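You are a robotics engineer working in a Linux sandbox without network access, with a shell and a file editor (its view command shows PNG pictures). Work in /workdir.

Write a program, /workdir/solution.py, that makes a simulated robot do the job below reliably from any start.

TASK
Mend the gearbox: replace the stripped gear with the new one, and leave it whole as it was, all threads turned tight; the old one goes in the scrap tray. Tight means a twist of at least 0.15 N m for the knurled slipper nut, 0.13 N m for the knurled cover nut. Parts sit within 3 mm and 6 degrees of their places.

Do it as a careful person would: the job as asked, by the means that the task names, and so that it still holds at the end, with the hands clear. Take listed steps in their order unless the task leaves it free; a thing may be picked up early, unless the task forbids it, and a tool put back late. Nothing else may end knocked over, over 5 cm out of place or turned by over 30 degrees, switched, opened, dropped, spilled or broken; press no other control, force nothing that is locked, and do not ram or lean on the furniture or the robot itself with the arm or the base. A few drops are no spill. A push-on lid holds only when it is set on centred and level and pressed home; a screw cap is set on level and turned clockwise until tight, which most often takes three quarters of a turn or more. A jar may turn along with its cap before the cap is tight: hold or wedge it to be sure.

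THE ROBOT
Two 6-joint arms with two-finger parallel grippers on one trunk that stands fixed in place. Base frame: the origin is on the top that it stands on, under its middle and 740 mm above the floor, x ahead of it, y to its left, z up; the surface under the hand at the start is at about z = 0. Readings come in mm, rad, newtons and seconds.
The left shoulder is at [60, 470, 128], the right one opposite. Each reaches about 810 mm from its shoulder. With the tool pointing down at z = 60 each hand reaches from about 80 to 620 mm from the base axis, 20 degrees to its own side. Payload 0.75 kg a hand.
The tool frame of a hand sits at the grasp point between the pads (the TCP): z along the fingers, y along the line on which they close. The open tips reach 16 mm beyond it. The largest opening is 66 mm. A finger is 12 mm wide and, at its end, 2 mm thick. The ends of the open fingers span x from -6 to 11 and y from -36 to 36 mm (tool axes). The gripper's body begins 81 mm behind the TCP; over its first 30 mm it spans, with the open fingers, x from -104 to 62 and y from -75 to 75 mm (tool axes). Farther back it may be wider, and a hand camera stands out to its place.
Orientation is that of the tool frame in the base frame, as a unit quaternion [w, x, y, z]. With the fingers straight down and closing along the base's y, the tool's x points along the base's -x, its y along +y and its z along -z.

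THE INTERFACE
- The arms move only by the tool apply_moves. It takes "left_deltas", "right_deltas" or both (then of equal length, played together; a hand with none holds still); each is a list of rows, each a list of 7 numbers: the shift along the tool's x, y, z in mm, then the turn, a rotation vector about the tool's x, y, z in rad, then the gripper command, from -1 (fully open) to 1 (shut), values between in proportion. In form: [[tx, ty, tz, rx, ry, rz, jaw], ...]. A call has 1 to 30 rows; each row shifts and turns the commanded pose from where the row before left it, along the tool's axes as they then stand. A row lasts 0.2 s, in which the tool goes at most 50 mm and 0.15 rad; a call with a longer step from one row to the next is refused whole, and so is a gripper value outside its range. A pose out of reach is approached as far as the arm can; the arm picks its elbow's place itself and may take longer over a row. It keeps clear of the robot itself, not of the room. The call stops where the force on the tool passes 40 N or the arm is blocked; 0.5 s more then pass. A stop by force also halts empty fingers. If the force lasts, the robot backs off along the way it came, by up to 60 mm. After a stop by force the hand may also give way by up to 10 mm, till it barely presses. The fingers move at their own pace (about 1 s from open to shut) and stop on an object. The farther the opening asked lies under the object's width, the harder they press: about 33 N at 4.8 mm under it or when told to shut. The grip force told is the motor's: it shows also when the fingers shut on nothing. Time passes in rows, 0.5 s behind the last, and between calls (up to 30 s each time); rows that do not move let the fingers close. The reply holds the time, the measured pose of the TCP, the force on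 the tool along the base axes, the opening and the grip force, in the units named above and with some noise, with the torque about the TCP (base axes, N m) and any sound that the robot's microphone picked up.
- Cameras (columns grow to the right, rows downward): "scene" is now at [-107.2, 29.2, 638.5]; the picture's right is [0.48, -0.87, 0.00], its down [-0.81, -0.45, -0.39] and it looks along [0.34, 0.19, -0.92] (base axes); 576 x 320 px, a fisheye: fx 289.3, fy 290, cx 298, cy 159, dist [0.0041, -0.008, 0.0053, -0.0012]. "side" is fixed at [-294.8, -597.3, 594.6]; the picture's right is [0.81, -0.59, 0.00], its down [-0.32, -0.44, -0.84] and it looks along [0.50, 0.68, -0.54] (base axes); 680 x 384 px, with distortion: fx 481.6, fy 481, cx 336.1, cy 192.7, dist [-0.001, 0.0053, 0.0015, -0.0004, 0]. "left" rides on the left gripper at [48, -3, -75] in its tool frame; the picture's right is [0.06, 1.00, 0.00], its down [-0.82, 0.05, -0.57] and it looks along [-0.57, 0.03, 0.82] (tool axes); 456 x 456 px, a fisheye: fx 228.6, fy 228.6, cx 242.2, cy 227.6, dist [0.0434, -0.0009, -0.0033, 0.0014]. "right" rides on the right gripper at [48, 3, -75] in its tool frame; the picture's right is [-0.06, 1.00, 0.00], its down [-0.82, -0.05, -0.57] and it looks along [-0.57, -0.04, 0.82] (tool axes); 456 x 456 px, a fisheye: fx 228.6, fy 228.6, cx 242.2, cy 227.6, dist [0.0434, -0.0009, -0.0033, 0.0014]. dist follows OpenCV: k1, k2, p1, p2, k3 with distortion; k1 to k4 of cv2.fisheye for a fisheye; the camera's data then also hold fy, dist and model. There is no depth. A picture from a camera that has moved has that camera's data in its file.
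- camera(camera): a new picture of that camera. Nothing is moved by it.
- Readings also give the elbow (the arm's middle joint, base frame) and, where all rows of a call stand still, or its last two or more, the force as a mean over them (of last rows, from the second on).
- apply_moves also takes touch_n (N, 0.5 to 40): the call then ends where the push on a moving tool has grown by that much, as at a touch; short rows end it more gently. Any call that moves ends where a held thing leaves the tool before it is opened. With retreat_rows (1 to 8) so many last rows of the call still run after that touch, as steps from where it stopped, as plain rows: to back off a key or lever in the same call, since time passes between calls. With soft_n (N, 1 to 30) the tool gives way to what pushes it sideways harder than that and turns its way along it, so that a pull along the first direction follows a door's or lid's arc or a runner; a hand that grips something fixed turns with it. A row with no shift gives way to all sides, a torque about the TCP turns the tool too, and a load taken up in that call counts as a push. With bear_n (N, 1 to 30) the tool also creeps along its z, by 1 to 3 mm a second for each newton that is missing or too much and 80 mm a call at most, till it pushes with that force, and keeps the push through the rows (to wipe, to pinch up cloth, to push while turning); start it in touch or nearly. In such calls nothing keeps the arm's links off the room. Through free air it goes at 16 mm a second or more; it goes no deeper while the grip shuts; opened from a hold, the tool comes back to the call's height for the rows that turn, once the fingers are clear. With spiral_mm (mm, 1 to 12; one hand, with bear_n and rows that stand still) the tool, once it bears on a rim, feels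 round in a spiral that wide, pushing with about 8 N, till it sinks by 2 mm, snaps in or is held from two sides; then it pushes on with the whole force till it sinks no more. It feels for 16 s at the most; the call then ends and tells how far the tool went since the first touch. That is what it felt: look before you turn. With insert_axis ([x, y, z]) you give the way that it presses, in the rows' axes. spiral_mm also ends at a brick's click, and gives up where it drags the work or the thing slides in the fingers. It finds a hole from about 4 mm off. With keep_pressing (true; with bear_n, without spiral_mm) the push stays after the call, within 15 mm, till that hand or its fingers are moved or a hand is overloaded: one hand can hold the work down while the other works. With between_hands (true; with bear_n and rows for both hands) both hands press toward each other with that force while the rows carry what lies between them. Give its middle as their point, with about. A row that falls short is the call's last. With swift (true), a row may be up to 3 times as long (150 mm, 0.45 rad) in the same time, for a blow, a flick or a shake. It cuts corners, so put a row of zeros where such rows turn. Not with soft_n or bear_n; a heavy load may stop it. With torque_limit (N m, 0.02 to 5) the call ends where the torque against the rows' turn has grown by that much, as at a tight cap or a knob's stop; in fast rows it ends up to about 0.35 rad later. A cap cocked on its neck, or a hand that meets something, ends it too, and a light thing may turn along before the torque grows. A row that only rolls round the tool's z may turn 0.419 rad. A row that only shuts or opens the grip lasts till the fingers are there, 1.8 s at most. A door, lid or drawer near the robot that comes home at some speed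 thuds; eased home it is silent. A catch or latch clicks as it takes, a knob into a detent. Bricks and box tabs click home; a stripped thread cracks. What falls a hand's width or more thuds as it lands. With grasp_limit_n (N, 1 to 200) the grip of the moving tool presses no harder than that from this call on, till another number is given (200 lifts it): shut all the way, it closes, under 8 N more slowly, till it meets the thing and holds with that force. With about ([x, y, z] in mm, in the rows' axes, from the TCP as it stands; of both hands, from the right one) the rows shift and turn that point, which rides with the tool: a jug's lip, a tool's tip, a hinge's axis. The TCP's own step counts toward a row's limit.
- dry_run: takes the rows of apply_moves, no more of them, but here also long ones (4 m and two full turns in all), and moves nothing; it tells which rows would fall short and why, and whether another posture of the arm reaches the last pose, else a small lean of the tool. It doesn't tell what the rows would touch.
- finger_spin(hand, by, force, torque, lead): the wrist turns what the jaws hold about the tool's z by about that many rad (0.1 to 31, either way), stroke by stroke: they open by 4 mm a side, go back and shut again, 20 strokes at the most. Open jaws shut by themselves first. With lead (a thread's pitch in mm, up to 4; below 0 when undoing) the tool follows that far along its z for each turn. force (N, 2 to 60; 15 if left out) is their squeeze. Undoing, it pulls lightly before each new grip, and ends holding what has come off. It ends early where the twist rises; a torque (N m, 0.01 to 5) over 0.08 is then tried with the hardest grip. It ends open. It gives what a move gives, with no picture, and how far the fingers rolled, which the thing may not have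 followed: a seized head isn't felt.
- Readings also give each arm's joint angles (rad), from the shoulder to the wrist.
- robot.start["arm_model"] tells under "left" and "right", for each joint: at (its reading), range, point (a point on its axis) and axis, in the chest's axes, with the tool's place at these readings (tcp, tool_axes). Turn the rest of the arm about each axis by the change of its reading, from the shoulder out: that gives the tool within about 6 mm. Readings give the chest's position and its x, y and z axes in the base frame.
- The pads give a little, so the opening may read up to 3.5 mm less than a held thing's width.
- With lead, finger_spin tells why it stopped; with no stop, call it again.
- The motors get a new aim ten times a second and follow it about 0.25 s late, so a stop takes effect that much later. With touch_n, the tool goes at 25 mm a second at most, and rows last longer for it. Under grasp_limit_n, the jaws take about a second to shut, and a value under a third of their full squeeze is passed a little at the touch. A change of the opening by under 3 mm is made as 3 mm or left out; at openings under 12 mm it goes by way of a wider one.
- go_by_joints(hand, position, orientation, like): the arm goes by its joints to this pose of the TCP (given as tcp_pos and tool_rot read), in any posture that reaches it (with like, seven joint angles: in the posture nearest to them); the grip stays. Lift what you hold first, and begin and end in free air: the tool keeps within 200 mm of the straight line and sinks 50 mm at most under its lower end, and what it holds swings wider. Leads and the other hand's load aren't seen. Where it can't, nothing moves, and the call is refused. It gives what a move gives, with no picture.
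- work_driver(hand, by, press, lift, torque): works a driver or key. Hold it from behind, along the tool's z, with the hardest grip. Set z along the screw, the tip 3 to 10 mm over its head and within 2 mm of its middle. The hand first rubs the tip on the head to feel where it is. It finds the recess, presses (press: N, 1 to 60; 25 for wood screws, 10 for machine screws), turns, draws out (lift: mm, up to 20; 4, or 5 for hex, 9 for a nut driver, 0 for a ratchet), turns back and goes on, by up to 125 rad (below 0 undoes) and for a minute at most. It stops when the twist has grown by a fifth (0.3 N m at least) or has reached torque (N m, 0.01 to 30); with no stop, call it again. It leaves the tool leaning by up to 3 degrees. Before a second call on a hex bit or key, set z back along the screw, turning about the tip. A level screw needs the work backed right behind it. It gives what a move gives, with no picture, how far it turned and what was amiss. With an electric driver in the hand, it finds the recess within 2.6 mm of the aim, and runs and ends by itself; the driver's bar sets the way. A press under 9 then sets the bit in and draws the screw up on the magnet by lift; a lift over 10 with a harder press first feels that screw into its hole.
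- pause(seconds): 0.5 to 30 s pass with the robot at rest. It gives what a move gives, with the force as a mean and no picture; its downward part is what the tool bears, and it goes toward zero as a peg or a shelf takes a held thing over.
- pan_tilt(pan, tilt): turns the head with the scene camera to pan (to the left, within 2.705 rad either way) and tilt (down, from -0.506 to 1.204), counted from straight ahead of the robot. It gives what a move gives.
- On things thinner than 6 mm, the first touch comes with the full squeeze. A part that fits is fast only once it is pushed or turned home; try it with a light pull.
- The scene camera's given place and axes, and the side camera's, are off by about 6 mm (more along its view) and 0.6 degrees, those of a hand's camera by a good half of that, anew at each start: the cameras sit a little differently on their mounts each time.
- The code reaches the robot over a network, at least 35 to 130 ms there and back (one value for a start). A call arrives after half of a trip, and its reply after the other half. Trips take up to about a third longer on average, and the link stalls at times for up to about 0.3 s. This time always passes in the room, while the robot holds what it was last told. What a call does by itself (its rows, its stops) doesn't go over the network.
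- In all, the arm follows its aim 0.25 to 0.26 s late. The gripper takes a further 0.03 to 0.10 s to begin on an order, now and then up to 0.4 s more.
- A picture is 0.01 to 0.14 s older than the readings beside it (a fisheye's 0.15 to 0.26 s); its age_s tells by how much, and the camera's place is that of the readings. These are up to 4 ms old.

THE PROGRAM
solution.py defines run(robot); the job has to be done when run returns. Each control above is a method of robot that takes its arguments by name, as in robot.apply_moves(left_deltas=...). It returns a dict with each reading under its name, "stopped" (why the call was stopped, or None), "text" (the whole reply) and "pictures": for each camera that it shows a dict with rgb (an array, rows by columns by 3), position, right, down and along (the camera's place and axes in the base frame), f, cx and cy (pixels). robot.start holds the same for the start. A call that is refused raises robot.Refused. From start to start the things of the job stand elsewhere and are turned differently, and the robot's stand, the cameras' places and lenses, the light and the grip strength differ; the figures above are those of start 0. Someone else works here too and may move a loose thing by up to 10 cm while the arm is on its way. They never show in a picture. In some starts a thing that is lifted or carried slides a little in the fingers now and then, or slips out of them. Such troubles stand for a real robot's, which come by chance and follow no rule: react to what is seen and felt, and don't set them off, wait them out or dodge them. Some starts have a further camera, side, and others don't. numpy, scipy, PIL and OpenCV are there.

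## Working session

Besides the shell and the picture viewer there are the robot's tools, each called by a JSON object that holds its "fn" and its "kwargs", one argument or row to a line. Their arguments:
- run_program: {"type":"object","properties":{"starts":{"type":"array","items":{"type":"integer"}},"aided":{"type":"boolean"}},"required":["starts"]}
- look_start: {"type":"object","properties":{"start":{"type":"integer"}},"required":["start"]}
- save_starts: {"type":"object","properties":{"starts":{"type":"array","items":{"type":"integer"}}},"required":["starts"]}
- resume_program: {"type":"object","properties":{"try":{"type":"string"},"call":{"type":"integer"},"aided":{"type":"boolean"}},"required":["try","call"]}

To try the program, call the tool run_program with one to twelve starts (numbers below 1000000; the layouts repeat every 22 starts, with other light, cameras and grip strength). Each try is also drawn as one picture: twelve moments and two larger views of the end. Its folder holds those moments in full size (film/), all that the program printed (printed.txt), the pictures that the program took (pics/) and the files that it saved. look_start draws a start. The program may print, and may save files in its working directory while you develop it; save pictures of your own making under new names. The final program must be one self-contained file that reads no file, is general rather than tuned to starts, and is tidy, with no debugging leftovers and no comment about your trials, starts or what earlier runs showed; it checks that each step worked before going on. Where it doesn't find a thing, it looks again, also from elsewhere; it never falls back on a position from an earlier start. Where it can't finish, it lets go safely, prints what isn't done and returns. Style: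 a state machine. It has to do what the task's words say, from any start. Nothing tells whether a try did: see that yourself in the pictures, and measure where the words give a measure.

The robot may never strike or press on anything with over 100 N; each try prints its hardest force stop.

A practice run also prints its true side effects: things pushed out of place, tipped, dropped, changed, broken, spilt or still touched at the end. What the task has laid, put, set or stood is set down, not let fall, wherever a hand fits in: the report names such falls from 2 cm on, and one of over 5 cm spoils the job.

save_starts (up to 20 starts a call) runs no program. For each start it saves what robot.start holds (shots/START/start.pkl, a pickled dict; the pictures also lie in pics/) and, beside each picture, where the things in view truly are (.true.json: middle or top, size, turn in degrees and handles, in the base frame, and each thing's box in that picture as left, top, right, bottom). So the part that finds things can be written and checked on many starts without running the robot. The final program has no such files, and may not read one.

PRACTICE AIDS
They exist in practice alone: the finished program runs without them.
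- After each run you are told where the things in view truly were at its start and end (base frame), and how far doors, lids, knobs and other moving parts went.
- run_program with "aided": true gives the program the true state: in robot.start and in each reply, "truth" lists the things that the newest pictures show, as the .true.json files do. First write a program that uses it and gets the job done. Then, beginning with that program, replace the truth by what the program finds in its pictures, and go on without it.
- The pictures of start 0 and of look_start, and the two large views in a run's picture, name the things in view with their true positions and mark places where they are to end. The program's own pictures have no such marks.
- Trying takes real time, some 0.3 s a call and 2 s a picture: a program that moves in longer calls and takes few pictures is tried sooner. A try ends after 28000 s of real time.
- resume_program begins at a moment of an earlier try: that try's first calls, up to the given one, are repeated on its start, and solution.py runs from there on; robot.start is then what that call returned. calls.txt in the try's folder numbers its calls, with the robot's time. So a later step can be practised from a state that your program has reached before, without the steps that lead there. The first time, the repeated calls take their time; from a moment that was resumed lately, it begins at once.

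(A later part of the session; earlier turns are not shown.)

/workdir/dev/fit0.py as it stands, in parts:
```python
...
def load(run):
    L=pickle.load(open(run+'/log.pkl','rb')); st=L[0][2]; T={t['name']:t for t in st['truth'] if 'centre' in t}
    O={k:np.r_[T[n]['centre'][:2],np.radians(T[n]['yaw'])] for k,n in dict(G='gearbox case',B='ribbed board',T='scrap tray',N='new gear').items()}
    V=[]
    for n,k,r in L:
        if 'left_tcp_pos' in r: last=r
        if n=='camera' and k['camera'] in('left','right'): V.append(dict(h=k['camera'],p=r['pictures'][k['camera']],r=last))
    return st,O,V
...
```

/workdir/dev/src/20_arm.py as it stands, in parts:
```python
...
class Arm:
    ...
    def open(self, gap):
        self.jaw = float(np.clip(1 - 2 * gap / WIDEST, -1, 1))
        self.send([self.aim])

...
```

```bash
cd /workdir/dev; cat src/50_survey.py src/60_plan.py
```

```text
# ---------------------------------------------------------------- finding the things

def find_things(shot):
    """Rough poses of the tray, the board, the gearbox and the leaflet from a scene picture."""
    def find(name, guesses, shift, share, model=None):
        model, fits = model or THINGS[name], []
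        for rough in search(shot, model, guesses, shift, 7, count=4):
            start = search(shot, model, turns(rough, 6, 1.5), 9, 3)[0]
            fits.append(Fit(shot, model, start, [6, 6, 3, 0.01, 0.01, 0.06], reaches=(4, 2.5, 2)))
        fit = max(fits, key=lambda fit: fit.good)
        if fit.share < share or fit.good < 25:
            raise Trouble(f'the {name} is not in view')
        return Pose.upright(*fit.pose.p[:2], 0, fit.pose.yaw)

    table = [pose for x in (150, 380) for y in (-300, -100, 100, 300) for pose in turns(Pose((x, y, 0)), 90, 9)]
    tray, board = find('tray', table, 119, 0.6), find('board', table, 119, 0.6)
    row = tray.p - board.p
    row = Pose.upright(*(board.p + row / 2)[:2], 0, np.arctan2(row[1], row[0]))
    behind = row * Pose((0, 245, 0))
    easel = [Easel(from_behind=behind.inv()(shot.camera.p)[1] > 0)]
    return {'tray': tray, 'board': board, 'gearbox': find('gearbox', turns(row, 180, 6), 126, 0.45),
            'leaflet': find('leaflet', turns(behind, 27, 3), 140, 0.4, easel)}


# ---------------------------------------------------------------- calibration

class Survey:
    """Finds the arms' joint offsets and the fixed things' places from many hand pictures."""

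    def __init__(self, arms, places, models):
        self.arms, self.places, self.models = arms, places, models
        self.first = dict(places)
        self.views = []

    def add(self, arm, shot):
        rough = sum(view[0] is arm for view in self.views) < 2
        self.views.append((arm, arm.q.copy(), shot, {}))
        for name, model in self.models.items():
            guess = self.places[name]
            others = [(self.models[n], self.places[n]) for n in self.models if n != name]
            if len(Edges(shot, model, guess, others).points) < 30:
                continue
            start = search(shot, model, turns(guess, 9 if rough else 5, 1.5), 45 if rough else 18, 3, others)[0]
            fit = Fit(shot, model, start, [6, 6, 12] + [4 * DEG] * 3, others, (8, 5, 3, 2))
            if fit.share > 0.55 and fit.good > 22:
                self.views[-1][3][name] = fit.edges
        self.solve()
        return bool(self.views[-1][3])

    def refine(self):
        for arm, q, shot, seen in self.views:
            shot.camera = arm.pose_at(q) * arm.mount
            for name in seen:
                others = [(self.models[n], self.places[n]) for n in self.models if n != name]
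                seen[name] = Edges(shot, self.models[name], self.places[name], others).match(3)
        return self.solve()

    def solve(self):
        names = list(self.places)

        def unpack(x):
            offsets = {arm: x[6 * i:6 * i + 6] / 100 for i, arm in enumerate(self.arms)}
            rest = x[6 * len(self.arms):].reshape(-1, 3)
            return offsets, {name: self.first[name].nudged(np.array([dx, dy, 0, 0, 0, turn / 100]))
                             for name, (dx, dy, turn) in zip(names, rest)}

        def misses(x):
            offsets, places = unpack(x)
            parts = [x / prior]
            for arm, q, _, seen in self.views:
                back = (arm.chain(q + offsets[arm])[0] * TIP * arm.mount).inv()
                parts += [edges.misses(back * places[name]) * edges.weights / 3 for name, edges in seen.items()]
            return np.concatenate(parts)

        prior = np.array([3, 3, 3, 10, 10, 10] * len(self.arms) + [30, 30, 15] * len(names), float)
        x = np.concatenate([arm.offset * 100 for arm in self.arms]
                           + [self.first[n].step_to(self.places[n])[[0, 1, 5]] * (1, 1, 100) for n in names])
        result = least_squares(misses, x, loss='soft_l1', f_scale=0.4, max_nfev=12)
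        offsets, places = unpack(result.x)
        self.places.update(places)
        for arm in self.arms:
            arm.offset = offsets[arm]
        return 3 * np.median(np.abs(result.fun[len(x):])) if len(result.fun) > len(x) else np.inf


# ---------------------------------------------------------------- planning

Grip = namedtuple('Grip', 'arm yaw lean')       # yaw: from the gearbox's own
Stroke = namedtuple('Stroke', 'arm lean first last')    # the hand's yaws, clockwise end first
LEANS = np.array([0, 3, -3, 6, -6, 9, -9, 12, -12, 15, -15, 19, -19, 24, -24]) * DEG
MOST_ROLL = 2.75
TRAVEL_HEIGHT = 155.0
LINK_RADIUS = 22.0
MAST = [Prism(circle(55, 16, count=12), 0, 60), Prism(circle(32, 0, count=12), 0, 330)]
SLABS = {'gearbox': [Prism(rectangle(175, 101, x=-3), 0, 10)], 'board': [Prism(rectangle(181, 121), 0, 14)],
         'tray': [Prism(rectangle(150, 110), 0, 28)]}
HAND_BODY = np.vstack([np.mgrid[-107:60:10j, -75:75:9j, -97:-127:2j].reshape(3, -1).T,
                       np.mgrid[25:65:3j, -22:22:3j, -76:-76:1j].reshape(3, -1).T])


def hand_points(gap):
    """Points on the outside of the hand, from the fingertips."""
    fingers = [(x, side * (gap / 2 + 2 + 0.44 * up), -up) for up in (0, 6, 12, 20, 28, 36, 50, 65, 80)
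               for x in (4.85 + 0.2 * up, 0, -4.85 - 0.36 * up) for side in (1, -1)]
    return np.vstack([fingers, HAND_BODY])


def outline_points(part):
    return np.vstack([np.c_[prism.points, np.full(len(prism.points), z)]
                      for prism in part.model[:2] for z in (prism.foot, prism.top)])


def clearance(points, things):
    """The least distance of the points from the things, each a model and its pose."""
    return min(prism.distance(place.inv()(points)).min() for model, place in things for prism in model)


class Bench:
    """Where the things stand, and which grips, ways and free spots that leaves."""

    def __init__(self, arms, parts):
        self.arms, self.parts, self.places = arms, parts, {}
        self.shunned = []       # spots where something was in the way

    def mount(self, part, z=None):
        """The part's pose on its shaft or stud, with its foot at a height or where it now is."""
        return self.places['gearbox'] * Pose((part.x, 0, part.seat + part.rise if z is None else z))

    def in_tray(self, pose):
        return np.all(np.abs(self.places['tray'].inv()(pose.p)) < (50, 30, 12))

    def mounted(self, but=None):
        return [(part.model, self.mount(part)) for part in self.parts if part.where == 'mounted' and part is not but]

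    def tall(self):
        return [(LEAFLET, self.places['leaflet']), (MAST, Pose())]

    def things(self, but=None, on=None):
        """All that stands on the table, but one part and the thing that it lies on."""
        things = [(model, self.places[name]) for name, model in SLABS.items() if name != on]
        things += [(part.model, part.pose) for part in self.parts if part.where == 'loose' and part is not but]
        things += [([Prism(circle(25, count=8), 0, 20)], spot) for spot in self.shunned]
        return things + [(CASE[1:] + FITTINGS, self.places['gearbox'])] + self.mounted(but) + self.tall()

    def support(self, point):
        """The name and the height of what a part lies on at a point."""
        for name, z in (('tray', TRAY_FLOOR), ('board', BOARD_TOP), ('gearbox', 10.0)):
            if clearance(np.array([[*point[:2], 1]]), [(SLABS[name], self.places[name])]) < 0:
                return name, z
        return 'table', 0.0

    def links_clear(self, arm, path):
        """Whether the arm's links keep off the leaflet along a path of joint readings."""
        joints = np.array([arm.chain(q)[2][[1, 2, 4]] for q in path])
        points = np.concatenate([np.linspace(joints[:, i], joints[:, i + 1], 14) for i in (0, 1)]).reshape(-1, 3)
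        return clearance(points, self.tall()[:1]) > LINK_RADIUS + 6

    def suits(self, arm, pose, gap, things, room, spare=6.0):
        """Whether the hand gets to the pose with room to spare."""
        if arm.spare(pose) < spare or abs(arm.roll(pose)) > MOST_ROLL:
            return False
        points = pose(hand_points(gap))
        if clearance(points, things) < room or clearance(points, self.tall()) < 15:
            return False
        q = arm.solve(pose)
        return q is not None and self.links_clear(arm, [q])

    def route(self, arm, target, height, part=None):
        """Joint readings that lead to the target: up to the height at least, across and down."""
        points = hand_points(arm.gap)
        if part is not None:
            points = np.vstack([points, part.held(outline_points(part))])
        for z in (height, 200, 250, 295):
            z = max(z, height)
            ends = [arm.at_height(max(z, arm.pose.p[2] - 60)), arm.at_height(max(z, target.p[2]), target)]
            poses = arm.line(ends + [target], 30)
            if min(clearance(pose(points), self.tall()) for pose in poses) > 8:
                path = arm.track(poses)
                if self.links_clear(arm, path):
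                    return path
        raise Trouble(f'the {arm.side} hand has no free way to {np.round(target.p)}')

    def beside(self, part):
        """What the fingers have to keep off when they are on the part in the gearbox."""
        if part.x:
            return [([self.parts[1].model[1]], self.mount(self.parts[1], self.parts[1].seat))]
        return [(FITTINGS[1:], self.places['gearbox'])]

    def mount_grips(self, part, working):
        """Grips that lift the part off the gearbox or set it on, the best first."""
        box, options = self.places['gearbox'], []
        for arm in self.arms:
            for lean in LEANS:
                for yaw in np.arange(-180, 180, 15) * DEG:
                    poses = [part.grasp(self.mount(part, z), box.yaw + yaw, lean)
                             for z in (part.seat + part.free_rise, part.clear)]
                    spare = min(arm.spare(pose) for pose in poses)
                    if spare < 6 or not part.round and abs(np.cos(yaw)) > 0.72:
                        continue
                    cost = abs(lean) / DEG + 2.5 * (arm is not working) + 0.2 * max(0, 16 - spare)
                    if part.thread:
                        cost += abs(arm.roll(poses[0]) - 1.8)
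                    else:
                        cost += 1.5 * (1 - np.cos(yaw)) if part.round else 10 * np.cos(yaw) ** 2
                        cost += 3 * max(0, abs(arm.roll(poses[0])) - 2)
                    options.append((cost, Grip(arm, yaw, lean), poses))
        for _, grip, poses in sorted(options, key=lambda option: option[0]):
            if all(self.suits(grip.arm, pose, part.opening, self.beside(part), 3) for pose in poses):
                yield grip

    def table_yaw(self, part, at, grip, room=6.0, spare=6.0):
        """The hand's yaw at which the grip takes the part where it stands, or None."""
        arm, things = grip.arm, self.things(part, self.support(at.p)[0])
        if part.round:
            yaws = arm.bearing(at.p) + np.array([0, 1, -1, 2, -2, 3, -3, 4, -4, 5, -5]) * 30 * DEG
        else:
            yaws = [at.yaw + grip.yaw]
        for yaw in yaws:
            pose = part.grasp(at, yaw, grip.lean)
            if (arm.spare(pose.shifted(UP * (part.clear - at.p[2]))) > spare
                    and self.suits(arm, pose, part.opening, things, room, spare)):
                return yaw
        return None

    def free_spot(self, part, grip):
        """The nearest pose on the table where the grip can leave the part, and the hand's yaw; or None."""
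        box, things, outline = self.places['gearbox'], self.things(part), outline_points(part)
        spots = np.mgrid[110:521:14, -378:379:14, 0:1].reshape(3, -1).T
        leaflet = self.places['leaflet'].inv()(spots)
        spots = spots[(leaflet[:, 1] < -100) | (np.abs(leaflet[:, 0]) > 230) & (leaflet[:, 1] < 40)]
        for spot in sorted(spots, key=lambda spot: length(spot - box.p) + 0.3 * length(spot - grip.arm.shoulder)):
            for yaw in [0] if part.round else box.yaw + np.array([0, 1, -1, 2, -2, 3, -3, 4]) * 45 * DEG:
                at = Pose.upright(*spot, yaw)
                if clearance(at(outline), things) > 20:
                    hand = self.table_yaw(part, at, grip, 10, 15)
                    if hand is not None:
                        return at, hand
        return None

    def stroke(self, part, working):
        """The arm, the lean and the range of yaws with which a nut is turned best."""
        best, rolls = (-np.inf, None), np.arange(-MOST_ROLL + 0.05, MOST_ROLL, 0.1)
        for lean in LEANS:
            for arm in self.arms:
                penalty = 0.13 * abs(lean) / DEG + 0.4 * (arm is not working)
                if 3.5 - penalty <= best[0]:
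                    continue
                run = []
                for yaw in arm.bearing(self.mount(part).p) + rolls:
                    pose = part.grasp(self.mount(part, part.seat), yaw, lean)
                    fits = (arm.spare(pose.shifted(UP * 20)) > 4
                            and self.suits(arm, pose, part.opening, self.beside(part), 1.5, 4))
                    run = run + [yaw] if fits else []
                    if len(run) > 8 and min(run[-1] - run[0], 3.5) - penalty >= best[0]:
                        best = min(run[-1] - run[0], 3.5) - penalty, Stroke(arm, lean, run[0], run[-1])
        if best[1] is None:
            raise Trouble(f'no hand can turn the {part.name}')
        return best[1]
```

```bash
cd /workdir/dev; cat devlib.py lib.py build.sh t_plan.py; ls; cat x1.py | head -150
```

```text
# ---- development helpers
import pickle, os, time
np.set_printoptions(linewidth=200, suppress=True, precision=2)
class Proxy:
    def __init__(s, robot):
        s.r = robot; s.start = robot.start; s.Refused = robot.Refused; s.n = 0; s.log = [('start', {}, robot.start)]; s.truth = {}; s.note(robot.start)
    def note(s, r):
        for t in r.get('truth', []) or []:
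            if 'centre' in t: s.truth[t['name']] = t
    def __getattr__(s, name):
        def call(**k):
            r = getattr(s.r, name)(**k); s.n += 1; s.note(r)
            s.log.append((name, k, {a: b for a, b in r.items() if a != 'pictures'}))
            if r.get('stopped') or 'out of reach' in r['text'] or 'sound' in r['text']: print('  !!', s.n, name, r.get('stopped'), [l for l in r['text'].split('\n') if not l.startswith(('left', 'right', 'chest', 'head', 'time'))])
            return r
        return call
class Pk(pickle.Pickler):
    def persistent_id(s, o): return 'robot' if isinstance(o, Proxy) else None
    def reducer_override(s, o):
        if isinstance(o, type) and o.__module__ == Pose.__module__: return (eval, ('__import__("builtins").CLS["%s"]' % o.__name__,))
        return NotImplemented
def dump(o, fn):
    with open(fn, 'wb') as f: Pk(f).dump(o)
def undump(fn, robot=None):
    import builtins; builtins.CLS = globals()
    class Up(pickle.Unpickler):
        def persistent_load(s, i): return robot
    return Up(open(fn, 'rb')).load()
def overlay(shot, edges, sc=2):
    im = cv2.resize(shot.rgb, None, fx=sc, fy=sc, interpolation=cv2.INTER_CUBIC)
    for e in edges:
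        for u, f, w in zip(e.pixels, e.found, e.weights):
            cv2.circle(im, tuple(((u + .5) * sc * 16 - 8).astype(int)), 17, (0, 255, 0) if w > .3 and np.linalg.norm(u - f) < .9 else (255, 0, 255), -1, cv2.LINE_AA, 4)
    return im
def saveim(fn, im): cv2.imwrite(fn, np.ascontiguousarray(im[..., ::-1]))
def tpose(t, dx=0): 
    return Pose.upright(*t['centre'][:2], 0, t['yaw'] * DEG) * Pose((dx, 0, 0))
import glob
_g = globals()
for _f in sorted(glob.glob('/workdir/dev/src/*.py')) + ['/workdir/dev/devlib.py']: exec(compile(open(_f).read(), _f, 'exec'), _g)
#!/bin/bash
# build.sh extra files...
cd /workdir/dev; cat src/*.py "$@" > /workdir/solution.py
exec(open('lib.py').read())
import json, sys
class R: pass
for i in (map(int, sys.argv[1:]) if sys.argv[1:] else range(22)):
    T = {t['name']: t for f in glob.glob(f'/workdir/shots/{i}/pics/*.true.json') for t in json.load(open(f))['things'] if 'centre' in t}
    r = R(); r.start = pickle.load(open(f'/workdir/shots/{i}/start.pkl', 'rb')); arms = [Arm(r, 'left'), Arm(r, 'right')]; parts = make_parts()
    B = Bench(arms, parts); B.places = dict(gearbox=tpose(T['gearbox case'], 3), board=tpose(T['ribbed board']), tray=tpose(T['scrap tray']), leaflet=tpose(T['leaflet']))
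    new = parts[-1]; new.where = 'loose'; new.pose = Pose([*T['new gear']['centre'][:2], 6]); w = None; out = f'{i}:'; t0 = time.time()
    f = lambda g: f'{g.arm.side[0]}{g.lean / DEG:.0f}'
    for p in parts:
        if p.thread: s = B.stroke(p, w); w = s.arm; out += f' [{f(s)} {s.last - s.first:.1f}]'
        tried = set()
        for g in B.mount_grips(p, w):
            if p.name == 'new gear': ok = B.table_yaw(p, p.pose, g)
            elif p.name == 'stripped gear': ok = B.table_yaw(p, B.places['tray'].shifted(UP * 4), g)
            else:
                if (g.arm, g.lean) in tried: continue
                tried.add((g.arm, g.lean)); ok = B.free_spot(p, g)
            if ok is not None: break
        else: out += ' NONE'; continue
        w = g.arm; out += f' {f(g)}/{g.yaw / DEG:.0f}'
        if 'gear' not in p.name: p.where, p.pose = 'loose', ok[0]; out += f'({p.pose.p[0]:.0f},{p.pose.p[1]:.0f})'
    print(out, round(time.time() - t0))
ba0.py
build.sh
cam.py
devlib.py
em0.py
fg0.py
fg1.py
fit0.py
fr1.py
fr2.py
fr3.py
fr4.py
fr5.py
fr6.py
fr7.py
fr8.py
kf0.py
kin.py
lay.py
lib.py
m.py
ov1.py
pm0.py
pm1.py
rep.py
rep2.py
rep3.py
rep4.py
sheet.py
src
src_old
st0.py
t_leaf.py
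t_plan.py
t_scene.py
t_scene2.py
x1.py
class X: pass
def shoot(S, arm, tag=''):
    time.sleep(0.2)
    shot = Shot(arm.robot.camera(camera=arm.side)['pictures'][arm.side])
    if arm.mount is None: arm.mount = (arm.tcp * TIP).inv() * shot.camera
    shot.camera = arm.pose * arm.mount; shot.mask_hand(arm.mount, arm.gap)
    shot.q = arm.q.copy(); shot.side = arm.side; shot.gap = arm.gap; shot.tag = tag; shot.n = arm.robot.n; shot.truth = dict(arm.robot.truth)
    S.shots.append(shot)
    return shot
def natural(arm, p): return np.arctan2(p[1] - arm.shoulder[1], p[0] - arm.shoulder[0])
def reachable(arm, p, R):
    p = np.array(p, float)
    for i in range(30):
        q = arm.solve(Pose(p, R))
        if q is not None and q[0] < 1.27 and np.linalg.norm(Pose(p, R)((0, 0, -216)) - arm.shoulder) < 575: return Pose(p, R)
        p = p + [3 if p[0] < 280 else -4, arm.sign * 8, 0]
    raise Trouble('no view')
def rest(arm):
    arm.move(Pose([arm.pose.p[0], arm.pose.p[1], max(arm.pose.p[2], 180)], arm.pose.R), Pose([230 if arm.pose.p[0] < 300 else 330, arm.sign * 330, 200], grip_axes(natural(arm, [260, arm.sign * 330]))))
def checkpoint(S, name):
    for s in S.shots: s.channels = {}
    S.n = S.robot.n; dump(S, name + '.pkl'); pickle.dump(S.robot.log, open('log.pkl', 'wb')); print('checkpoint', name, S.robot.n, S.robot.log[-1][2].get('time'))
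def calibrate(robot):
    S = X(); S.robot = robot; S.shots = []; T = robot.truth
    S.arms = arms = [Arm(robot, 'left'), Arm(robot, 'right')]
    S.places = dict(case=tpose(T['gearbox case'], 3), board=tpose(T['ribbed board']), tray=tpose(T['scrap tray']))
    sv = Survey(arms, S.places, dict(case=WHOLE, board=BOARD, tray=TRAY))
    famA = S.places['case'].p[0] < 300
    for a in arms:
        p = a.pose.p
        a.move(Pose([p[0] - 60 if famA else p[0] + 20, p[1], max(p[2], 250)], a.pose.R)); rest(a)
    for a in arms:
        own = min(('board', 'tray'), key=lambda n: -a.sign * S.places[n].p[1]); P = S.places[own].p; G = S.places['case'].p
        fs = []
        for gap in (66, 30):
            a.set_gap(gap); fs.append((shoot(S, a, 'fingers'), a.gap))
        m0 = a.mount; a.mount = fit_fingers(fs, a.mount); print(a.side, 'mount', m0.step_to(a.mount) * [1, 1, 1, 57, 57, 57]); a.set_gap(66)
        for c, z, yaw, lean in ((P, 150, -.6, 0), (P, 110, .9, 0), (G, 200, 1.2, 0), (G, 175, 0, .25), (G, 175, -1.2, 0), (G, 175, -2.3, 0), (G, 165, -.5, -.25), (G, 165, .6, 0)):
            t = reachable(a, [c[0], c[1], z], grip_axes(natural(a, c) + a.sign * -yaw, lean))
            up = Pose([*a.pose.p[:2], 190], a.pose.R)
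            a.move(*([up] if a.pose.p[2] < 140 else []), t); e = a.pose.step_to(t)
            t0 = time.process_time(); ok = sv.add(a, shoot(S, a, 'survey'))
            if 0: print(a.side, 'miss', e * [1, 1, 1, 1e3, 1e3, 1e3], 'sag', a.sag * 1e3, {k: len(v.points) for k, v in sv.views[-1][3].items()}, a.offset / DEG, round(time.process_time() - t0, 1))
        rest(a)
    print('median', sv.refine(), sv.refine(), [a.offset / DEG for a in arms])
    for k, n, dx in (('case', 'gearbox case', 3), ('board', 'ribbed board', 0), ('tray', 'scrap tray', 0)): print(k, tpose(T[n], dx).step_to(S.places[k]) * [1, 1, 1, 57, 57, 57])
    checkpoint(S, 'cal')
    return S

def look_case(S, arm, model, others=(), tag='case'):
    shot = shoot(S, arm, tag); g = S.places['case']
    top = Pose((0, 0, 100)); m = placed(model, 0, -100)
    f = Fit(shot, m, Pose.upright(*g.p[:2], 0, g.yaw) * top, [4, 4, .3, .3 * DEG, .3 * DEG, 2 * DEG], others)
    new = Pose.upright(*f.pose.p[:2], f.pose.p[2] - 100, f.pose.yaw)
    print('look', arm.side, g.step_to(new)[[0, 1, 2, 5]] * [1, 1, 1, 57], 'z', round(new.p[2], 2), 'tilt', round(f.pose.tilt / DEG, 2), f.good, f.count)
    saveim(f'fit_{shot.n:03d}.png', overlay(shot, [f.edges]))
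    S.places['case'] = new
    return shot
def goto(arm, t, step=30, within=.7):
    arm.move(t, step=step); e0 = arm.pose.step_to(t); n = arm.robot.n
    e = arm.settle(t, within); print('  goto', t.p, 'first', e0[:3], 'then', round(e, 2), 'calls', arm.robot.n - n)
def brief(r): return ' | '.join(l for l in r['text'].split('\n') if not l.startswith(('left', 'right', 'chest', 'head')))
def show(arm):
    r = arm.reply; h = arm.side
    print('   at', arm.pose.p, 'yaw', round(arm.pose.yaw, 2), 'F', r[h + '_force'], 'T', r[h + '_torque'], 'gap', arm.gap, r[h + '_finger_force'])
def spin(arm, **k):
    r = arm.robot.finger_spin(hand=arm.side, **k); arm.read(r); arm.aim, arm.sent = arm.q.copy(), arm.tcp; arm.way *= 0
    arm.jaw = 1 if r[arm.side + '_finger_force'] > 3 else 1 - 2 * arm.gap / 66
    print('spin', k, brief(r)); show(arm)
    return r

def arc(arm, p, y0, y1, lean=0, rise=0, free=True):
    n = int(abs(y1 - y0) / .14 + 1); path = []; q = arm.q
    for i in range(1, n + 1):
        R = grip_axes(y0 + (y1 - y0) * i / n, lean); q = arm.solve(Pose(p + UP * rise * i / n + R[:, 0] * 1.0, R), q); path.append(q)
    return arm.follow(path, free)
def resume(robot, path):
    robot = Proxy(robot); S = undump(path, robot); robot.n = S.n
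    for a in S.arms: a.read(robot.start)
    return S
def turn(arm, c, angle, rise=0, free=False, **opt):
    n = int(abs(angle) / .135 + 1); at = arm.pose; path = []; q = arm.q
    for i in range(1, n + 1):
        R = rot(UP * angle * i / n); q = arm.solve(Pose(c + R @ (at.p - c) + UP * rise * i / n, R @ at.R), q); path.append(q)
    return arm.follow(path, free)
def see(S, arm, model, guess, spread, tag, others=(), save=True):
    shot = shoot(S, arm, tag); f = Fit(shot, model, guess, spread, others)
    if save: saveim(f'fit_{shot.n:03d}.png', overlay(shot, [f.edges]))
    return f
RED = [Prism(circle(11.2, count=28), 0, 11, 'red', 'far'), Prism(circle(3.7, count=20), 0, 11, 'not red', 'top', solid=False)]
def tr(robot, *names): return ' '.join(f"{n.split()[-1]}{[int(v) for v in robot.truth[n]['centre'][:2]]}y{int(robot.truth[n]['yaw'])}t{robot.truth[n]['tilt']}z{[int(v) for v in robot.truth[n]['foot_top_z']]}" for n in names if n in robot.truth)
def park(S, a, name, xy, floor, depth, R=None):
    """depth: tips over the part's foot"""
    R = grip_axes(natural(a, xy)) if R is None else R
    a.move(Pose([*a.pose.p[:2], 165], a.pose.R), Pose([*xy, 165], R), Pose([*xy, floor + depth + 25], R)); shoot(S, a, name + ' held')
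    a.move(Pose([*xy, floor + depth + 5], R), step=6)
    a.move(Pose([*a.pose.p[:2], floor + depth - 1.5], R), step=2, free=False); show(a); t0 = tr(S.robot, name)
    a.set_gap(min(66, a.gap + 14)); a.move(a.pose.shifted(UP * 25)); shoot(S, a, name + ' parked'); print('parked', tr(S.robot, name))
    a.move(Pose([*a.pose.p[:2], 165], a.pose.R))
def pull(S, a, name, ztip, width, force=20, R=None):
    G = S.places['case']; R = grip_axes(G.yaw) if R is None else R
    a.set_gap(min(66, width + 14)); a.move(Pose(G((0, 0, 165)), R), Pose(G((0, 0, max(ztip + 18, 125))) + R[:, 0] * 1.5, R)); look_case(S, a, CASE + STACK, tag=name + ' before'); G = S.places['case']
    goto(a, Pose(G((0, 0, ztip)) + R[:, 0] * 1.5, R), 6, 1.0); shoot(S, a, name + ' at'); a.set_gap(0, force); show(a); p = a.pose
    a.move(p.shifted(UP * 8), step=3, free=False); show(a); shoot(S, a, name + ' lifted'); print(tr(S.robot, name))
    a.move(Pose([*p.p[:2], 150], p.R), step=5, free=False); show(a); shoot(S, a, name + ' off'); print(tr(S.robot, name, 'gearbox case'))
STACK = [Prism(circle(28), 74, 84), Prism(circle(11.5), 84, 132), Prism(circle(20.5), 84, 94), Prism(circle(5, 56), 66, 106), Prism(circle(9, 35), 66, 84)]
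def bore(r, z, ch='any'): return Prism(circle(r, count=18), 0, z, ch, 'top', solid=False)
PM = {
 'new gear': ([Prism(circle(27, count=40), 0, 10, 'not yellow', 'far'), Prism(circle(15.5), 10, 12, 'any', 'top'), bore(4.25, 12, 'dark')], 55, 3.5, 74),
 'friction disc': ([Prism(circle(20.5), 0, 4, 'red', 'outline'), bore(4.25, 4)], 40, .5, 86),
 'pressure plate': ([Prism(circle(19), 0, 3.5, 'any', 'top'), Prism(circle(9.7, count=24), 3.5, 11, 'any', 'far'), bore(4.25, 11)], 19, 6, 90),
 'slipper spring': ([Prism(circle(7.3, count=24), 0, 13, 'green', 'outline')], 14, 5, 101),
 'spring collar': ([Prism(circle(10, count=28), 0, 7, 'yellow', 'outline'), bore(4.25, 7)], 19, 2, 114),
 'knurled slipper nut': ([Prism(circle(11.2, count=28), 0, 11, 'red', 'outline'), bore(4, 11)], 22, 3, 128.5),
 'knurled cover nut': ([Prism(circle(9.6, count=28), 0, 13, 'blue', 'outline'), bore(3, 13)], 19, 4, 106)}
def pick(S, a, name, at, R, force=25):
    model, width, depth, seat = PM[name]; at = Pose(at)
    a.set_gap(min(66, width + 14)); a.move(Pose([*a.pose.p[:2], 165], a.pose.R), Pose([*at.p[:2], 165], R), Pose(at.p + UP * 40, R))
    f = see(S, a, model, at, [6, 6, .2, .002, .002, .002], name + ' far'); at = Pose([*f.pose.p[:2], at.p[2]])
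    a.move(Pose(at.p + UP * (depth + 12) + R[:, 0] * 1.0, R), step=6)
    g = see(S, a, model, at, [4, 4, .2, .002, .002, .002], name + ' near'); at = Pose([*g.pose.p[:2], at.p[2]])
    t = Pose(at.p + UP * depth + R[:, 0] * 1.0, R); a.move(t, step=3, free=depth > 3); e = a.pose.step_to(t)[:3]
    a.set_gap(0, force); p = a.pose; a.move(p.shifted(UP * 15), step=4, free=False)
    h = see(S, a, model, a.pose * p.inv() * at, [2, 2, .5, .03, .03, .002], name + ' held'); held = a.pose.inv() * h.pose
    print('pick', name, f.good, g.good, h.good, h.count, 'far-near', f.pose.p - g.pose.p, 'miss', e, 'gap', a.gap, 'held', held.p, 'exp', p.inv()(at.p), 'tilt', round(h.pose.tilt / DEG, 1), tr(S.robot, name))
    return held
def over(S, a, held, R, z, x=0, model=None):
    def target(z): return Pose(S.places['case']((x, 0, z)) - R @ held.p, R)
    a.move(Pose([*a.pose.p[:2], 170], a.pose.R), Pose([*target(z).p[:2], 170], R), target(z + 12))
    return target
def raw(a, rows, **k):
    r = a.robot.apply_moves(**{a.side + '_deltas': [[float(v) for v in w] + [a.jaw] for w in rows]}, **k); a.read(r); a.aim, a.sent = a.q.copy(), a.tcp
    print('raw', brief(r)); show(a)
def centre(a, t, within=.45, dz=.9, tries=10):
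    for n in range(tries + 1):
        at, J = a.jacobian(a.q + a.offset); miss = at.step_to(t)
        if np.linalg.norm(miss[:2]) < within and abs(miss[2]) < dz and np.linalg.norm(miss[3:]) < .02 or n == tries: return n
        step = np.linalg.solve(J, miss); step[3:] *= np.abs(step[3:]) > .01
        if abs(miss[2]) < dz * .7: miss[2] = 0
        step[:3] = np.linalg.solve(J[:3, :3], miss[:3] - J[:3, 3:] @ step[3:])
        step[:3] *= np.abs(step[:3]) * np.linalg.norm(J[:3, :3], axis=0) > within / 1.8
        a.follow([a.q + step])
def probe(a, depth, rows=3, rest=True):
    at, J = a.jacobian(a.q + a.offset); step = np.eye(6)[1] * -depth / J[2, 1]; q = a.q
    a.follow([q + step * (i + 1) / rows for i in range(rows)], free=False, rest=rest)
    return a.pose.p - at.p
def inhand(S, a, model, held, tag='held'):
    shot = shoot(S, a, tag); best = None
    for t in np.arange(-24, 25, 8) * DEG:
        g = a.pose * Pose((0, 0, -2)) * Pose(R=rot((0, t, 0))) * Pose((0, 0, 2)) * held
```

```bash
cd /workdir; tail -n 150 solution.py
```

```text
def arc(arm, p, y0, y1, lean=0, rise=0, free=True):
    n = int(abs(y1 - y0) / .14 + 1); path = []; q = arm.q
    for i in range(1, n + 1):
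        R = grip_axes(y0 + (y1 - y0) * i / n, lean); q = arm.solve(Pose(p + UP * rise * i / n + R[:, 0] * 1.0, R), q); path.append(q)
    return arm.follow(path, free)
def resume(robot, path):
    robot = Proxy(robot); S = undump(path, robot); robot.n = S.n
    for a in S.arms: a.read(robot.start)
    return S
def turn(arm, c, angle, rise=0, free=False, **opt):
    n = int(abs(angle) / .135 + 1); at = arm.pose; path = []; q = arm.q
    for i in range(1, n + 1):
        R = rot(UP * angle * i / n); q = arm.solve(Pose(c + R @ (at.p - c) + UP * rise * i / n, R @ at.R), q); path.append(q)
    return arm.follow(path, free)
def see(S, arm, model, guess, spread, tag, others=(), save=True):
    shot = shoot(S, arm, tag); f = Fit(shot, model, guess, spread, others)
    if save: saveim(f'fit_{shot.n:03d}.png', overlay(shot, [f.edges]))
    return f
RED = [Prism(circle(11.2, count=28), 0, 11, 'red', 'far'), Prism(circle(3.7, count=20), 0, 11, 'not red', 'top', solid=False)]
def tr(robot, *names): return ' '.join(f"{n.split()[-1]}{[int(v) for v in robot.truth[n]['centre'][:2]]}y{int(robot.truth[n]['yaw'])}t{robot.truth[n]['tilt']}z{[int(v) for v in robot.truth[n]['foot_top_z']]}" for n in names if n in robot.truth)
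def park(S, a, name, xy, floor, depth, R=None):
    """depth: tips over the part's foot"""
    R = grip_axes(natural(a, xy)) if R is None else R
    a.move(Pose([*a.pose.p[:2], 165], a.pose.R), Pose([*xy, 165], R), Pose([*xy, floor + depth + 25], R)); shoot(S, a, name + ' held')
    a.move(Pose([*xy, floor + depth + 5], R), step=6)
    a.move(Pose([*a.pose.p[:2], floor + depth - 1.5], R), step=2, free=False); show(a); t0 = tr(S.robot, name)
    a.set_gap(min(66, a.gap + 14)); a.move(a.pose.shifted(UP * 25)); shoot(S, a, name + ' parked'); print('parked', tr(S.robot, name))
    a.move(Pose([*a.pose.p[:2], 165], a.pose.R))
def pull(S, a, name, ztip, width, force=20, R=None):
    G = S.places['case']; R = grip_axes(G.yaw) if R is None else R
    a.set_gap(min(66, width + 14)); a.move(Pose(G((0, 0, 165)), R), Pose(G((0, 0, max(ztip + 18, 125))) + R[:, 0] * 1.5, R)); look_case(S, a, CASE + STACK, tag=name + ' before'); G = S.places['case']
    goto(a, Pose(G((0, 0, ztip)) + R[:, 0] * 1.5, R), 6, 1.0); shoot(S, a, name + ' at'); a.set_gap(0, force); show(a); p = a.pose
    a.move(p.shifted(UP * 8), step=3, free=False); show(a); shoot(S, a, name + ' lifted'); print(tr(S.robot, name))
    a.move(Pose([*p.p[:2], 150], p.R), step=5, free=False); show(a); shoot(S, a, name + ' off'); print(tr(S.robot, name, 'gearbox case'))
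STACK = [Prism(circle(28), 74, 84), Prism(circle(11.5), 84, 132), Prism(circle(20.5), 84, 94), Prism(circle(5, 56), 66, 106), Prism(circle(9, 35), 66, 84)]
def bore(r, z, ch='any'): return Prism(circle(r, count=18), 0, z, ch, 'top', solid=False)
PM = {
 'new gear': ([Prism(circle(27, count=40), 0, 10, 'not yellow', 'far'), Prism(circle(15.5), 10, 12, 'any', 'top'), bore(4.25, 12, 'dark')], 55, 3.5, 74),
 'friction disc': ([Prism(circle(20.5), 0, 4, 'red', 'outline'), bore(4.25, 4)], 40, .5, 86),
 'pressure plate': ([Prism(circle(19), 0, 3.5, 'any', 'top'), Prism(circle(9.7, count=24), 3.5, 11, 'any', 'far'), bore(4.25, 11)], 19, 6, 90),
 'slipper spring': ([Prism(circle(7.3, count=24), 0, 13, 'green', 'outline')], 14, 5, 101),
 'spring collar': ([Prism(circle(10, count=28), 0, 7, 'yellow', 'outline'), bore(4.25, 7)], 19, 2, 114),
 'knurled slipper nut': ([Prism(circle(11.2, count=28), 0, 11, 'red', 'outline'), bore(4, 11)], 22, 3, 128.5),
 'knurled cover nut': ([Prism(circle(9.6, count=28), 0, 13, 'blue', 'outline'), bore(3, 13)], 19, 4, 106)}
def pick(S, a, name, at, R, force=25):
    model, width, depth, seat = PM[name]; at = Pose(at)
    a.set_gap(min(66, width + 14)); a.move(Pose([*a.pose.p[:2], 165], a.pose.R), Pose([*at.p[:2], 165], R), Pose(at.p + UP * 40, R))
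    f = see(S, a, model, at, [6, 6, .2, .002, .002, .002], name + ' far'); at = Pose([*f.pose.p[:2], at.p[2]])
    a.move(Pose(at.p + UP * (depth + 12) + R[:, 0] * 1.0, R), step=6)
    g = see(S, a, model, at, [4, 4, .2, .002, .002, .002], name + ' near'); at = Pose([*g.pose.p[:2], at.p[2]])
    t = Pose(at.p + UP * depth + R[:, 0] * 1.0, R); a.move(t, step=3, free=depth > 3); e = a.pose.step_to(t)[:3]
    a.set_gap(0, force); p = a.pose; a.move(p.shifted(UP * 15), step=4, free=False)
    h = see(S, a, model, a.pose * p.inv() * at, [2, 2, .5, .03, .03, .002], name + ' held'); held = a.pose.inv() * h.pose
    print('pick', name, f.good, g.good, h.good, h.count, 'far-near', f.pose.p - g.pose.p, 'miss', e, 'gap', a.gap, 'held', held.p, 'exp', p.inv()(at.p), 'tilt', round(h.pose.tilt / DEG, 1), tr(S.robot, name))
    return held
def over(S, a, held, R, z, x=0, model=None):
    def target(z): return Pose(S.places['case']((x, 0, z)) - R @ held.p, R)
    a.move(Pose([*a.pose.p[:2], 170], a.pose.R), Pose([*target(z).p[:2], 170], R), target(z + 12))
    return target
def raw(a, rows, **k):
    r = a.robot.apply_moves(**{a.side + '_deltas': [[float(v) for v in w] + [a.jaw] for w in rows]}, **k); a.read(r); a.aim, a.sent = a.q.copy(), a.tcp
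    print('raw', brief(r)); show(a)
def centre(a, t, within=.45, dz=.9, tries=10):
    for n in range(tries + 1):
        at, J = a.jacobian(a.q + a.offset); miss = at.step_to(t)
        if np.linalg.norm(miss[:2]) < within and abs(miss[2]) < dz and np.linalg.norm(miss[3:]) < .02 or n == tries: return n
        step = np.linalg.solve(J, miss); step[3:] *= np.abs(step[3:]) > .01
        if abs(miss[2]) < dz * .7: miss[2] = 0
        step[:3] = np.linalg.solve(J[:3, :3], miss[:3] - J[:3, 3:] @ step[3:])
        step[:3] *= np.abs(step[:3]) * np.linalg.norm(J[:3, :3], axis=0) > within / 1.8
        a.follow([a.q + step])
def probe(a, depth, rows=3, rest=True):
    at, J = a.jacobian(a.q + a.offset); step = np.eye(6)[1] * -depth / J[2, 1]; q = a.q
    a.follow([q + step * (i + 1) / rows for i in range(rows)], free=False, rest=rest)
    return a.pose.p - at.p
def inhand(S, a, model, held, tag='held'):
    shot = shoot(S, a, tag); best = None
    for t in np.arange(-24, 25, 8) * DEG:
        g = a.pose * Pose((0, 0, -2)) * Pose(R=rot((0, t, 0))) * Pose((0, 0, 2)) * held
        f = Fit(shot, model, g, [2, 2, 1, .1, .1, .002], reaches=(4, 2.5, 2))
        if best is None or f.good > best.good: best = f
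    saveim(f'fit_{shot.n:03d}.png', overlay(shot, [best.edges]))
    return best
def put_on(S, a, name, held, R, x=0, tip=131, force=200):
    model, width, depth, seat = PM[name]; robot = S.robot
    def target(z, d=0): return Pose(S.places['case']((x, 0, z)) - R @ held.p + d, R)
    a.set_gap(0, force)
    a.move(Pose([*a.pose.p[:2], 170], a.pose.R), Pose([*target(tip).p[:2], 170], R), target(tip + 10))
    shot = look_case(S, a, CASE + STACK, [(model, a.pose * held)])
    h = inhand(S, a, model, held); print('inhand', (a.pose.inv() * h.pose).p - held.p, 'tilt', round(h.pose.tilt / DEG, 1), h.good, h.count)
    for d in ((0, 0), (0, 0), (1.3, 0), (-1.3, 0), (0, 1.3), (0, -1.3)):
        d = np.r_[d, 0]
        a.move(target(tip + 3, d), step=3); n = centre(a, target(tip + 2, d), .6); e0 = target(tip).step_to(a.pose)[:3]
        mv = probe(a, 7)
        h = inhand(S, a, model, held)
        print(d[:2], n, 'from', e0.round(1), 'to', (e0 + mv).round(1), 'tilt', round(h.pose.tilt / DEG, 1), h.good, tr(robot, name))
        if e0[2] + mv[2] < -2: break
        a.move(Pose([*a.pose.p[:2], target(tip + 6).p[2]], R), step=3, free=False)
    else: raise Trouble(name)
    return target
def seat_it(S, a, name, target):
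    model, width, depth, seat = PM[name]; robot = S.robot
    a.move(target(seat + 3), step=4, free=False); a.move(target(seat - 2), step=2, free=False)
    print('seat', target(seat).step_to(a.pose) * [1, 1, 1, 57, 57, 57], a.reply[a.side + '_force']); shoot(S, a, name + ' seated')
    a.set_gap(min(66, width + 14)); a.move(Pose([*a.pose.p[:2], 145], a.pose.R), step=8); shoot(S, a, name + ' left'); print(tr(robot, name, 'gearbox case'))
def onto_tip(S, a, name, held, R, x, foot):
    model, width, depth, seat = PM[name]; robot = S.robot
    def target(z, d=0): return Pose(S.places['case']((x, 0, z)) - R @ held.p + d, R)
    a.set_gap(0, 200)
    a.move(Pose([*a.pose.p[:2], 170], a.pose.R), Pose([*target(foot).p[:2], 170], R), target(foot + 13))
    shot = look_case(S, a, CASE + STACK, [(model, a.pose * held)])
    h = inhand(S, a, model, held); print('inhand', (a.pose.inv() * h.pose).p - held.p, 'tilt', round(h.pose.tilt / DEG, 1), h.good, h.count)
    a.move(target(foot + 6), step=3); n = centre(a, target(foot + 4.5), .6); e0 = target(foot).step_to(a.pose)[:3]
    mv = probe(a, 9); h = inhand(S, a, model, held)
    print(n, 'from', e0.round(1), 'to', (e0 + mv).round(1), 'tilt', round(h.pose.tilt / DEG, 1), h.good, tr(robot, name))
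    return target
def turn2(arm, c, angle, rise=0, step=.135, **opt):
    n = int(abs(angle) / step + 1); at = arm.pose; path = []; q = arm.q
    for i in range(1, n + 1):
        R = rot(UP * angle * i / n); q = arm.solve(Pose(c + R @ (at.p - c) + UP * rise * i / n, R @ at.R), q); path.append(q)
    aims = [p + arm.friction(p)[0] for p in path]
    ok = arm.send(aims + aims[-1:] * 3, **opt)
    return ok, wrap(arm.pose.yaw - at.yaw), (arm.q - path[-1]) * 1000
def run(robot):
    S = resume(robot, '/workdir/runs/029_start21/coveron.pkl'); robot = S.robot; l, a = S.arms; S.shots = []
    rest(l)
    name = 'knurled cover nut'; model, width, depth, seat = PM[name]; M = CASE + placed(COVER, 0, 66)
    G = S.places['case']; y0 = natural(a, G((56, 0, 0))) + 2.7; R = grip_axes(y0)
    a.move(Pose([279, -151, 170], grip_axes(natural(a, (279, -151)) + 1.3)))
    held = pick(S, a, name, (279, -151, 0), R)
    def target(z, d=0): return Pose(S.places['case']((56, 0, z)) - R @ held.p + d, R)
    a.set_gap(0, 200)
    a.move(Pose([*a.pose.p[:2], 170], a.pose.R), Pose([*target(106).p[:2], 170], R), target(142))
    look_case(S, a, M, [(model, a.pose * held)]); a.move(target(118), step=5); look_case(S, a, M, [(model, a.pose * held)])
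    a.move(target(112), step=3); n = centre(a, target(111), .6); e0 = target(106).step_to(a.pose)[:3]
    mv = probe(a, 7); mv2 = probe(a, 5); print(n, e0, mv, mv2); h = inhand(S, a, model, held); print(tr(robot, name))
    checkpoint(S, 'bluetip')
    z = 106; a.set_gap(0, 20)
    for k in range(10):
        c = S.places['case']((56, 0, z)); t0 = a.reply['time']
        res = turn2(a, c, -5.4, -1.2 if k == 0 else -.86, torque_limit=.08); z -= .86; T = a.reply['left_torque']
        shoot(S, a, 'turned'); print(k, res[:2], a.reply['right_torque'], a.reply['right_force'], tr(robot, name, 'gearbox case'))
        if not res[0]: break
        a.set_gap(width + 9); turn(a, c, 5.4, 0, True)
        look_case(S, a, M + placed(COVER_NUT, 56, z)); c = S.places['case']((56, 0, z))
        n = centre(a, Pose(c + UP * 4, R), .8); a.set_gap(0, 20); print('   ', n, a.reply['time'] - t0)
    checkpoint(S, 'bluestop'); a.set_gap(0, 200)
    for k in range(8):
        y = a.pose.yaw; res = turn2(a, c, -.1, 0, step=.03); T = a.reply['right_torque'][2]; shoot(S, a, 'more')
        print(k, round(res[1], 3), res[2][5].round(), T, a.reply['right_finger_force'], tr(robot, name, 'clutch cover'))
```

View /workdir/start0/pics/000_side.png

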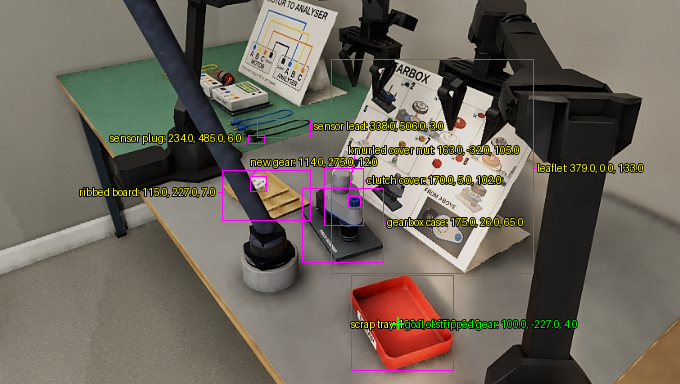

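```bash
cd /workdir/dev; cat sheet.py; cat lay.py | head -30; python - <<'E'
import json,glob
for i in range(22):
    T = {t['name']: t for f in glob.glob(f'/workdir/shots/{i}/pics/*.true.json') for t in json.load(open(f))['things'] if 'centre' in t}
    print(i, ' '.join(f"{n.split()[0][:4]}({T[n]['centre'][0]:.0f},{T[n]['centre'][1]:.0f},{T[n]['yaw']:.0f})" for n in ('gearbox case','ribbed board','new gear','scrap tray','leaflet')))
E
```

```text
import sys,glob
from PIL import Image, ImageDraw
def sheet(files,out,cols=4,scale=1,crop=None):
    ims=[Image.open(f).convert('RGB') for f in files]
    if crop: ims=[i.crop(crop) for i in ims]
    ims=[i.resize((int(i.width*scale),int(i.height*scale)),Image.LANCZOS) for i in ims]
    w=max(i.width for i in ims);h=max(i.height for i in ims)
    W=Image.new('RGB',(w*min(cols,len(ims)),h*((len(ims)+cols-1)//cols)))
    for k,(i,f) in enumerate(zip(ims,files)):
        W.paste(i,((k%cols)*w,(k//cols)*h)); ImageDraw.Draw(W).text(((k%cols)*w+3,(k//cols)*h+3),f.split('/')[-1][:-4],fill=(255,255,0))
    W.save(out)
if __name__=='__main__':
    import argparse
    a=argparse.ArgumentParser();a.add_argument('f',nargs='+');a.add_argument('-c',type=int,default=4);a.add_argument('-s',type=float,default=1);a.add_argument('-k',default=None);a.add_argument('-o',default='/tmp/s.png')
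    a=a.parse_args(); sheet(a.f,a.o,a.c,a.s,tuple(map(int,a.k.split(','))) if a.k else None)
import json,glob,numpy as np,pickle
def layouts():
    out=[]
    for s in range(22):
        T={}
        for f in glob.glob(f'/workdir/shots/{s}/pics/*.true.json'):
            d=json.load(open(f))
            for t in (d if isinstance(d,list) else d.get('things',d)):
                if 'centre' in t: T[t['name']]=t
        out.append(T)
    return out
if __name__=='__main__':
    st=pickle.load(open('shots/0/start.pkl','rb')); print(np.round(st['arm_model']['left']['range'],2).tolist())
    def lean(p,s,half=0):
        for L in range(0,60):
            for az in np.radians(np.arange(0,360,5)):
                ok=True
                for d in np.radians([-half,0,half]):
                    w=np.array(p)+216*np.array([np.sin(np.radians(L))*np.cos(az+d),np.sin(np.radians(L))*np.sin(az+d),np.cos(np.radians(L))])-[60,470*s,128]
                    ok&=np.linalg.norm(w)<590 and np.arctan2(-s*w[1],w[0])<1.325
                if ok: return L
        return 99
    for s,T in enumerate(layouts()):
        g=T['gearbox case']; a=np.radians(g['yaw']); e=np.array([np.cos(a),np.sin(a)]); c=np.array(g['centre'][:2])
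        f=lambda n:(T[n]['centre'][0],T[n]['centre'][1],T[n]['yaw']) if n in T else (0,0,0)
        t=lambda p,h=0:'%2d/%2d'%(lean(p,1,h),lean(p,-1,h))
        print(s,'G%4d%4d%5d'%f('gearbox case'),'B%4d%5d%5d'%f('ribbed board'),'T%4d%5d%5d'%f('scrap tray'),'L%4d%4d%5d'%f('leaflet'),'| shaft',t([*(c+3*e),145]),'red',t([*(c+3*e),130],25),'nut',t([*(c+59*e),115],25),'cover',t([*(c+3*e),205]),'tray',t([*f('scrap tray')[:2],10]),'gear',t([*f('new gear')[:2],10]))
0 gear(175,26,-102) ribb(115,227,-89) new(114,275,-89) scra(100,-227,-106) leaf(379,0,-91)
1 gear(201,67,-101) ribb(133,262,-76) new(121,309,-76) scra(180,-191,-65) leaf(396,21,-95)
2 gear(180,10,-121) ribb(157,276,-91) new(158,324,-91) scra(221,-237,-112) leaf(418,117,-87)
3 gear(182,32,-101) ribb(116,252,-89) new(115,300,-89) scra(135,-229,-112) leaf(361,-29,-89)
4 gear(183,-38,-114) ribb(172,276,-95) new(176,324,-95) scra(193,-251,-79) leaf(422,79,-87)
5 gear(390,-72,114) ribb(400,-325,94) new(403,-373,94) scra(362,215,77) leaf(173,-110,88)
6 gear(181,71,-122) ribb(183,283,-90) new(183,331,-90) scra(199,-212,-92) leaf(421,94,-95)
7 gear(396,-58,116) ribb(377,-343,93) new(380,-391,93) scra(354,211,101) leaf(177,-159,86)
8 gear(161,13,-108) ribb(146,282,-81) new(139,329,-81) scra(161,-203,-80) leaf(421,95,-103)
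9 gear(146,24,-115) ribb(162,273,-92) new(163,321,-92) scra(109,-202,-104) leaf(412,59,-98)
10 gear(192,-12,-61) ribb(175,192,-85) new(171,240,-85) scra(216,-298,-111) leaf(431,-66,-94)
11 gear(383,-10,72) ribb(398,-332,86) new(395,-380,86) scra(420,199,74) leaf(174,-138,89)
12 gear(194,-41,-98) ribb(122,249,-90) new(122,297,-90) scra(158,-236,-83) leaf(380,-19,-91)
13 gear(427,-59,117) ribb(406,-316,95) new(411,-364,95) scra(436,178,120) leaf(176,-67,94)
14 gear(183,59,-56) ribb(151,273,-82) new(144,320,-82) scra(201,-241,-85) leaf(418,80,-83)
15 gear(175,32,-100) ribb(124,244,-89) new(123,292,-89) scra(181,-259,-87) leaf(375,-37,-84)
16 gear(162,63,-68) ribb(180,275,-89) new(179,323,-89) scra(141,-206,-103) leaf(423,18,-91)
17 gear(146,46,-64) ribb(162,269,-92) new(164,317,-92) scra(141,-224,-112) leaf(351,111,-91)
18 gear(168,18,-63) ribb(184,268,-87) new(182,316,-87) scra(165,-236,-101) leaf(419,81,-92)
19 gear(191,9,-123) ribb(183,256,-88) new(181,304,-88) scra(145,-249,-106) leaf(429,42,-92)
20 gear(161,21,-53) ribb(136,257,-83) new(130,305,-83) scra(135,-202,-73) leaf(432,57,-73)
21 gear(206,8,-52) ribb(177,267,-87) new(174,315,-87) scra(156,-211,-112) leaf(431,18,-88)
```

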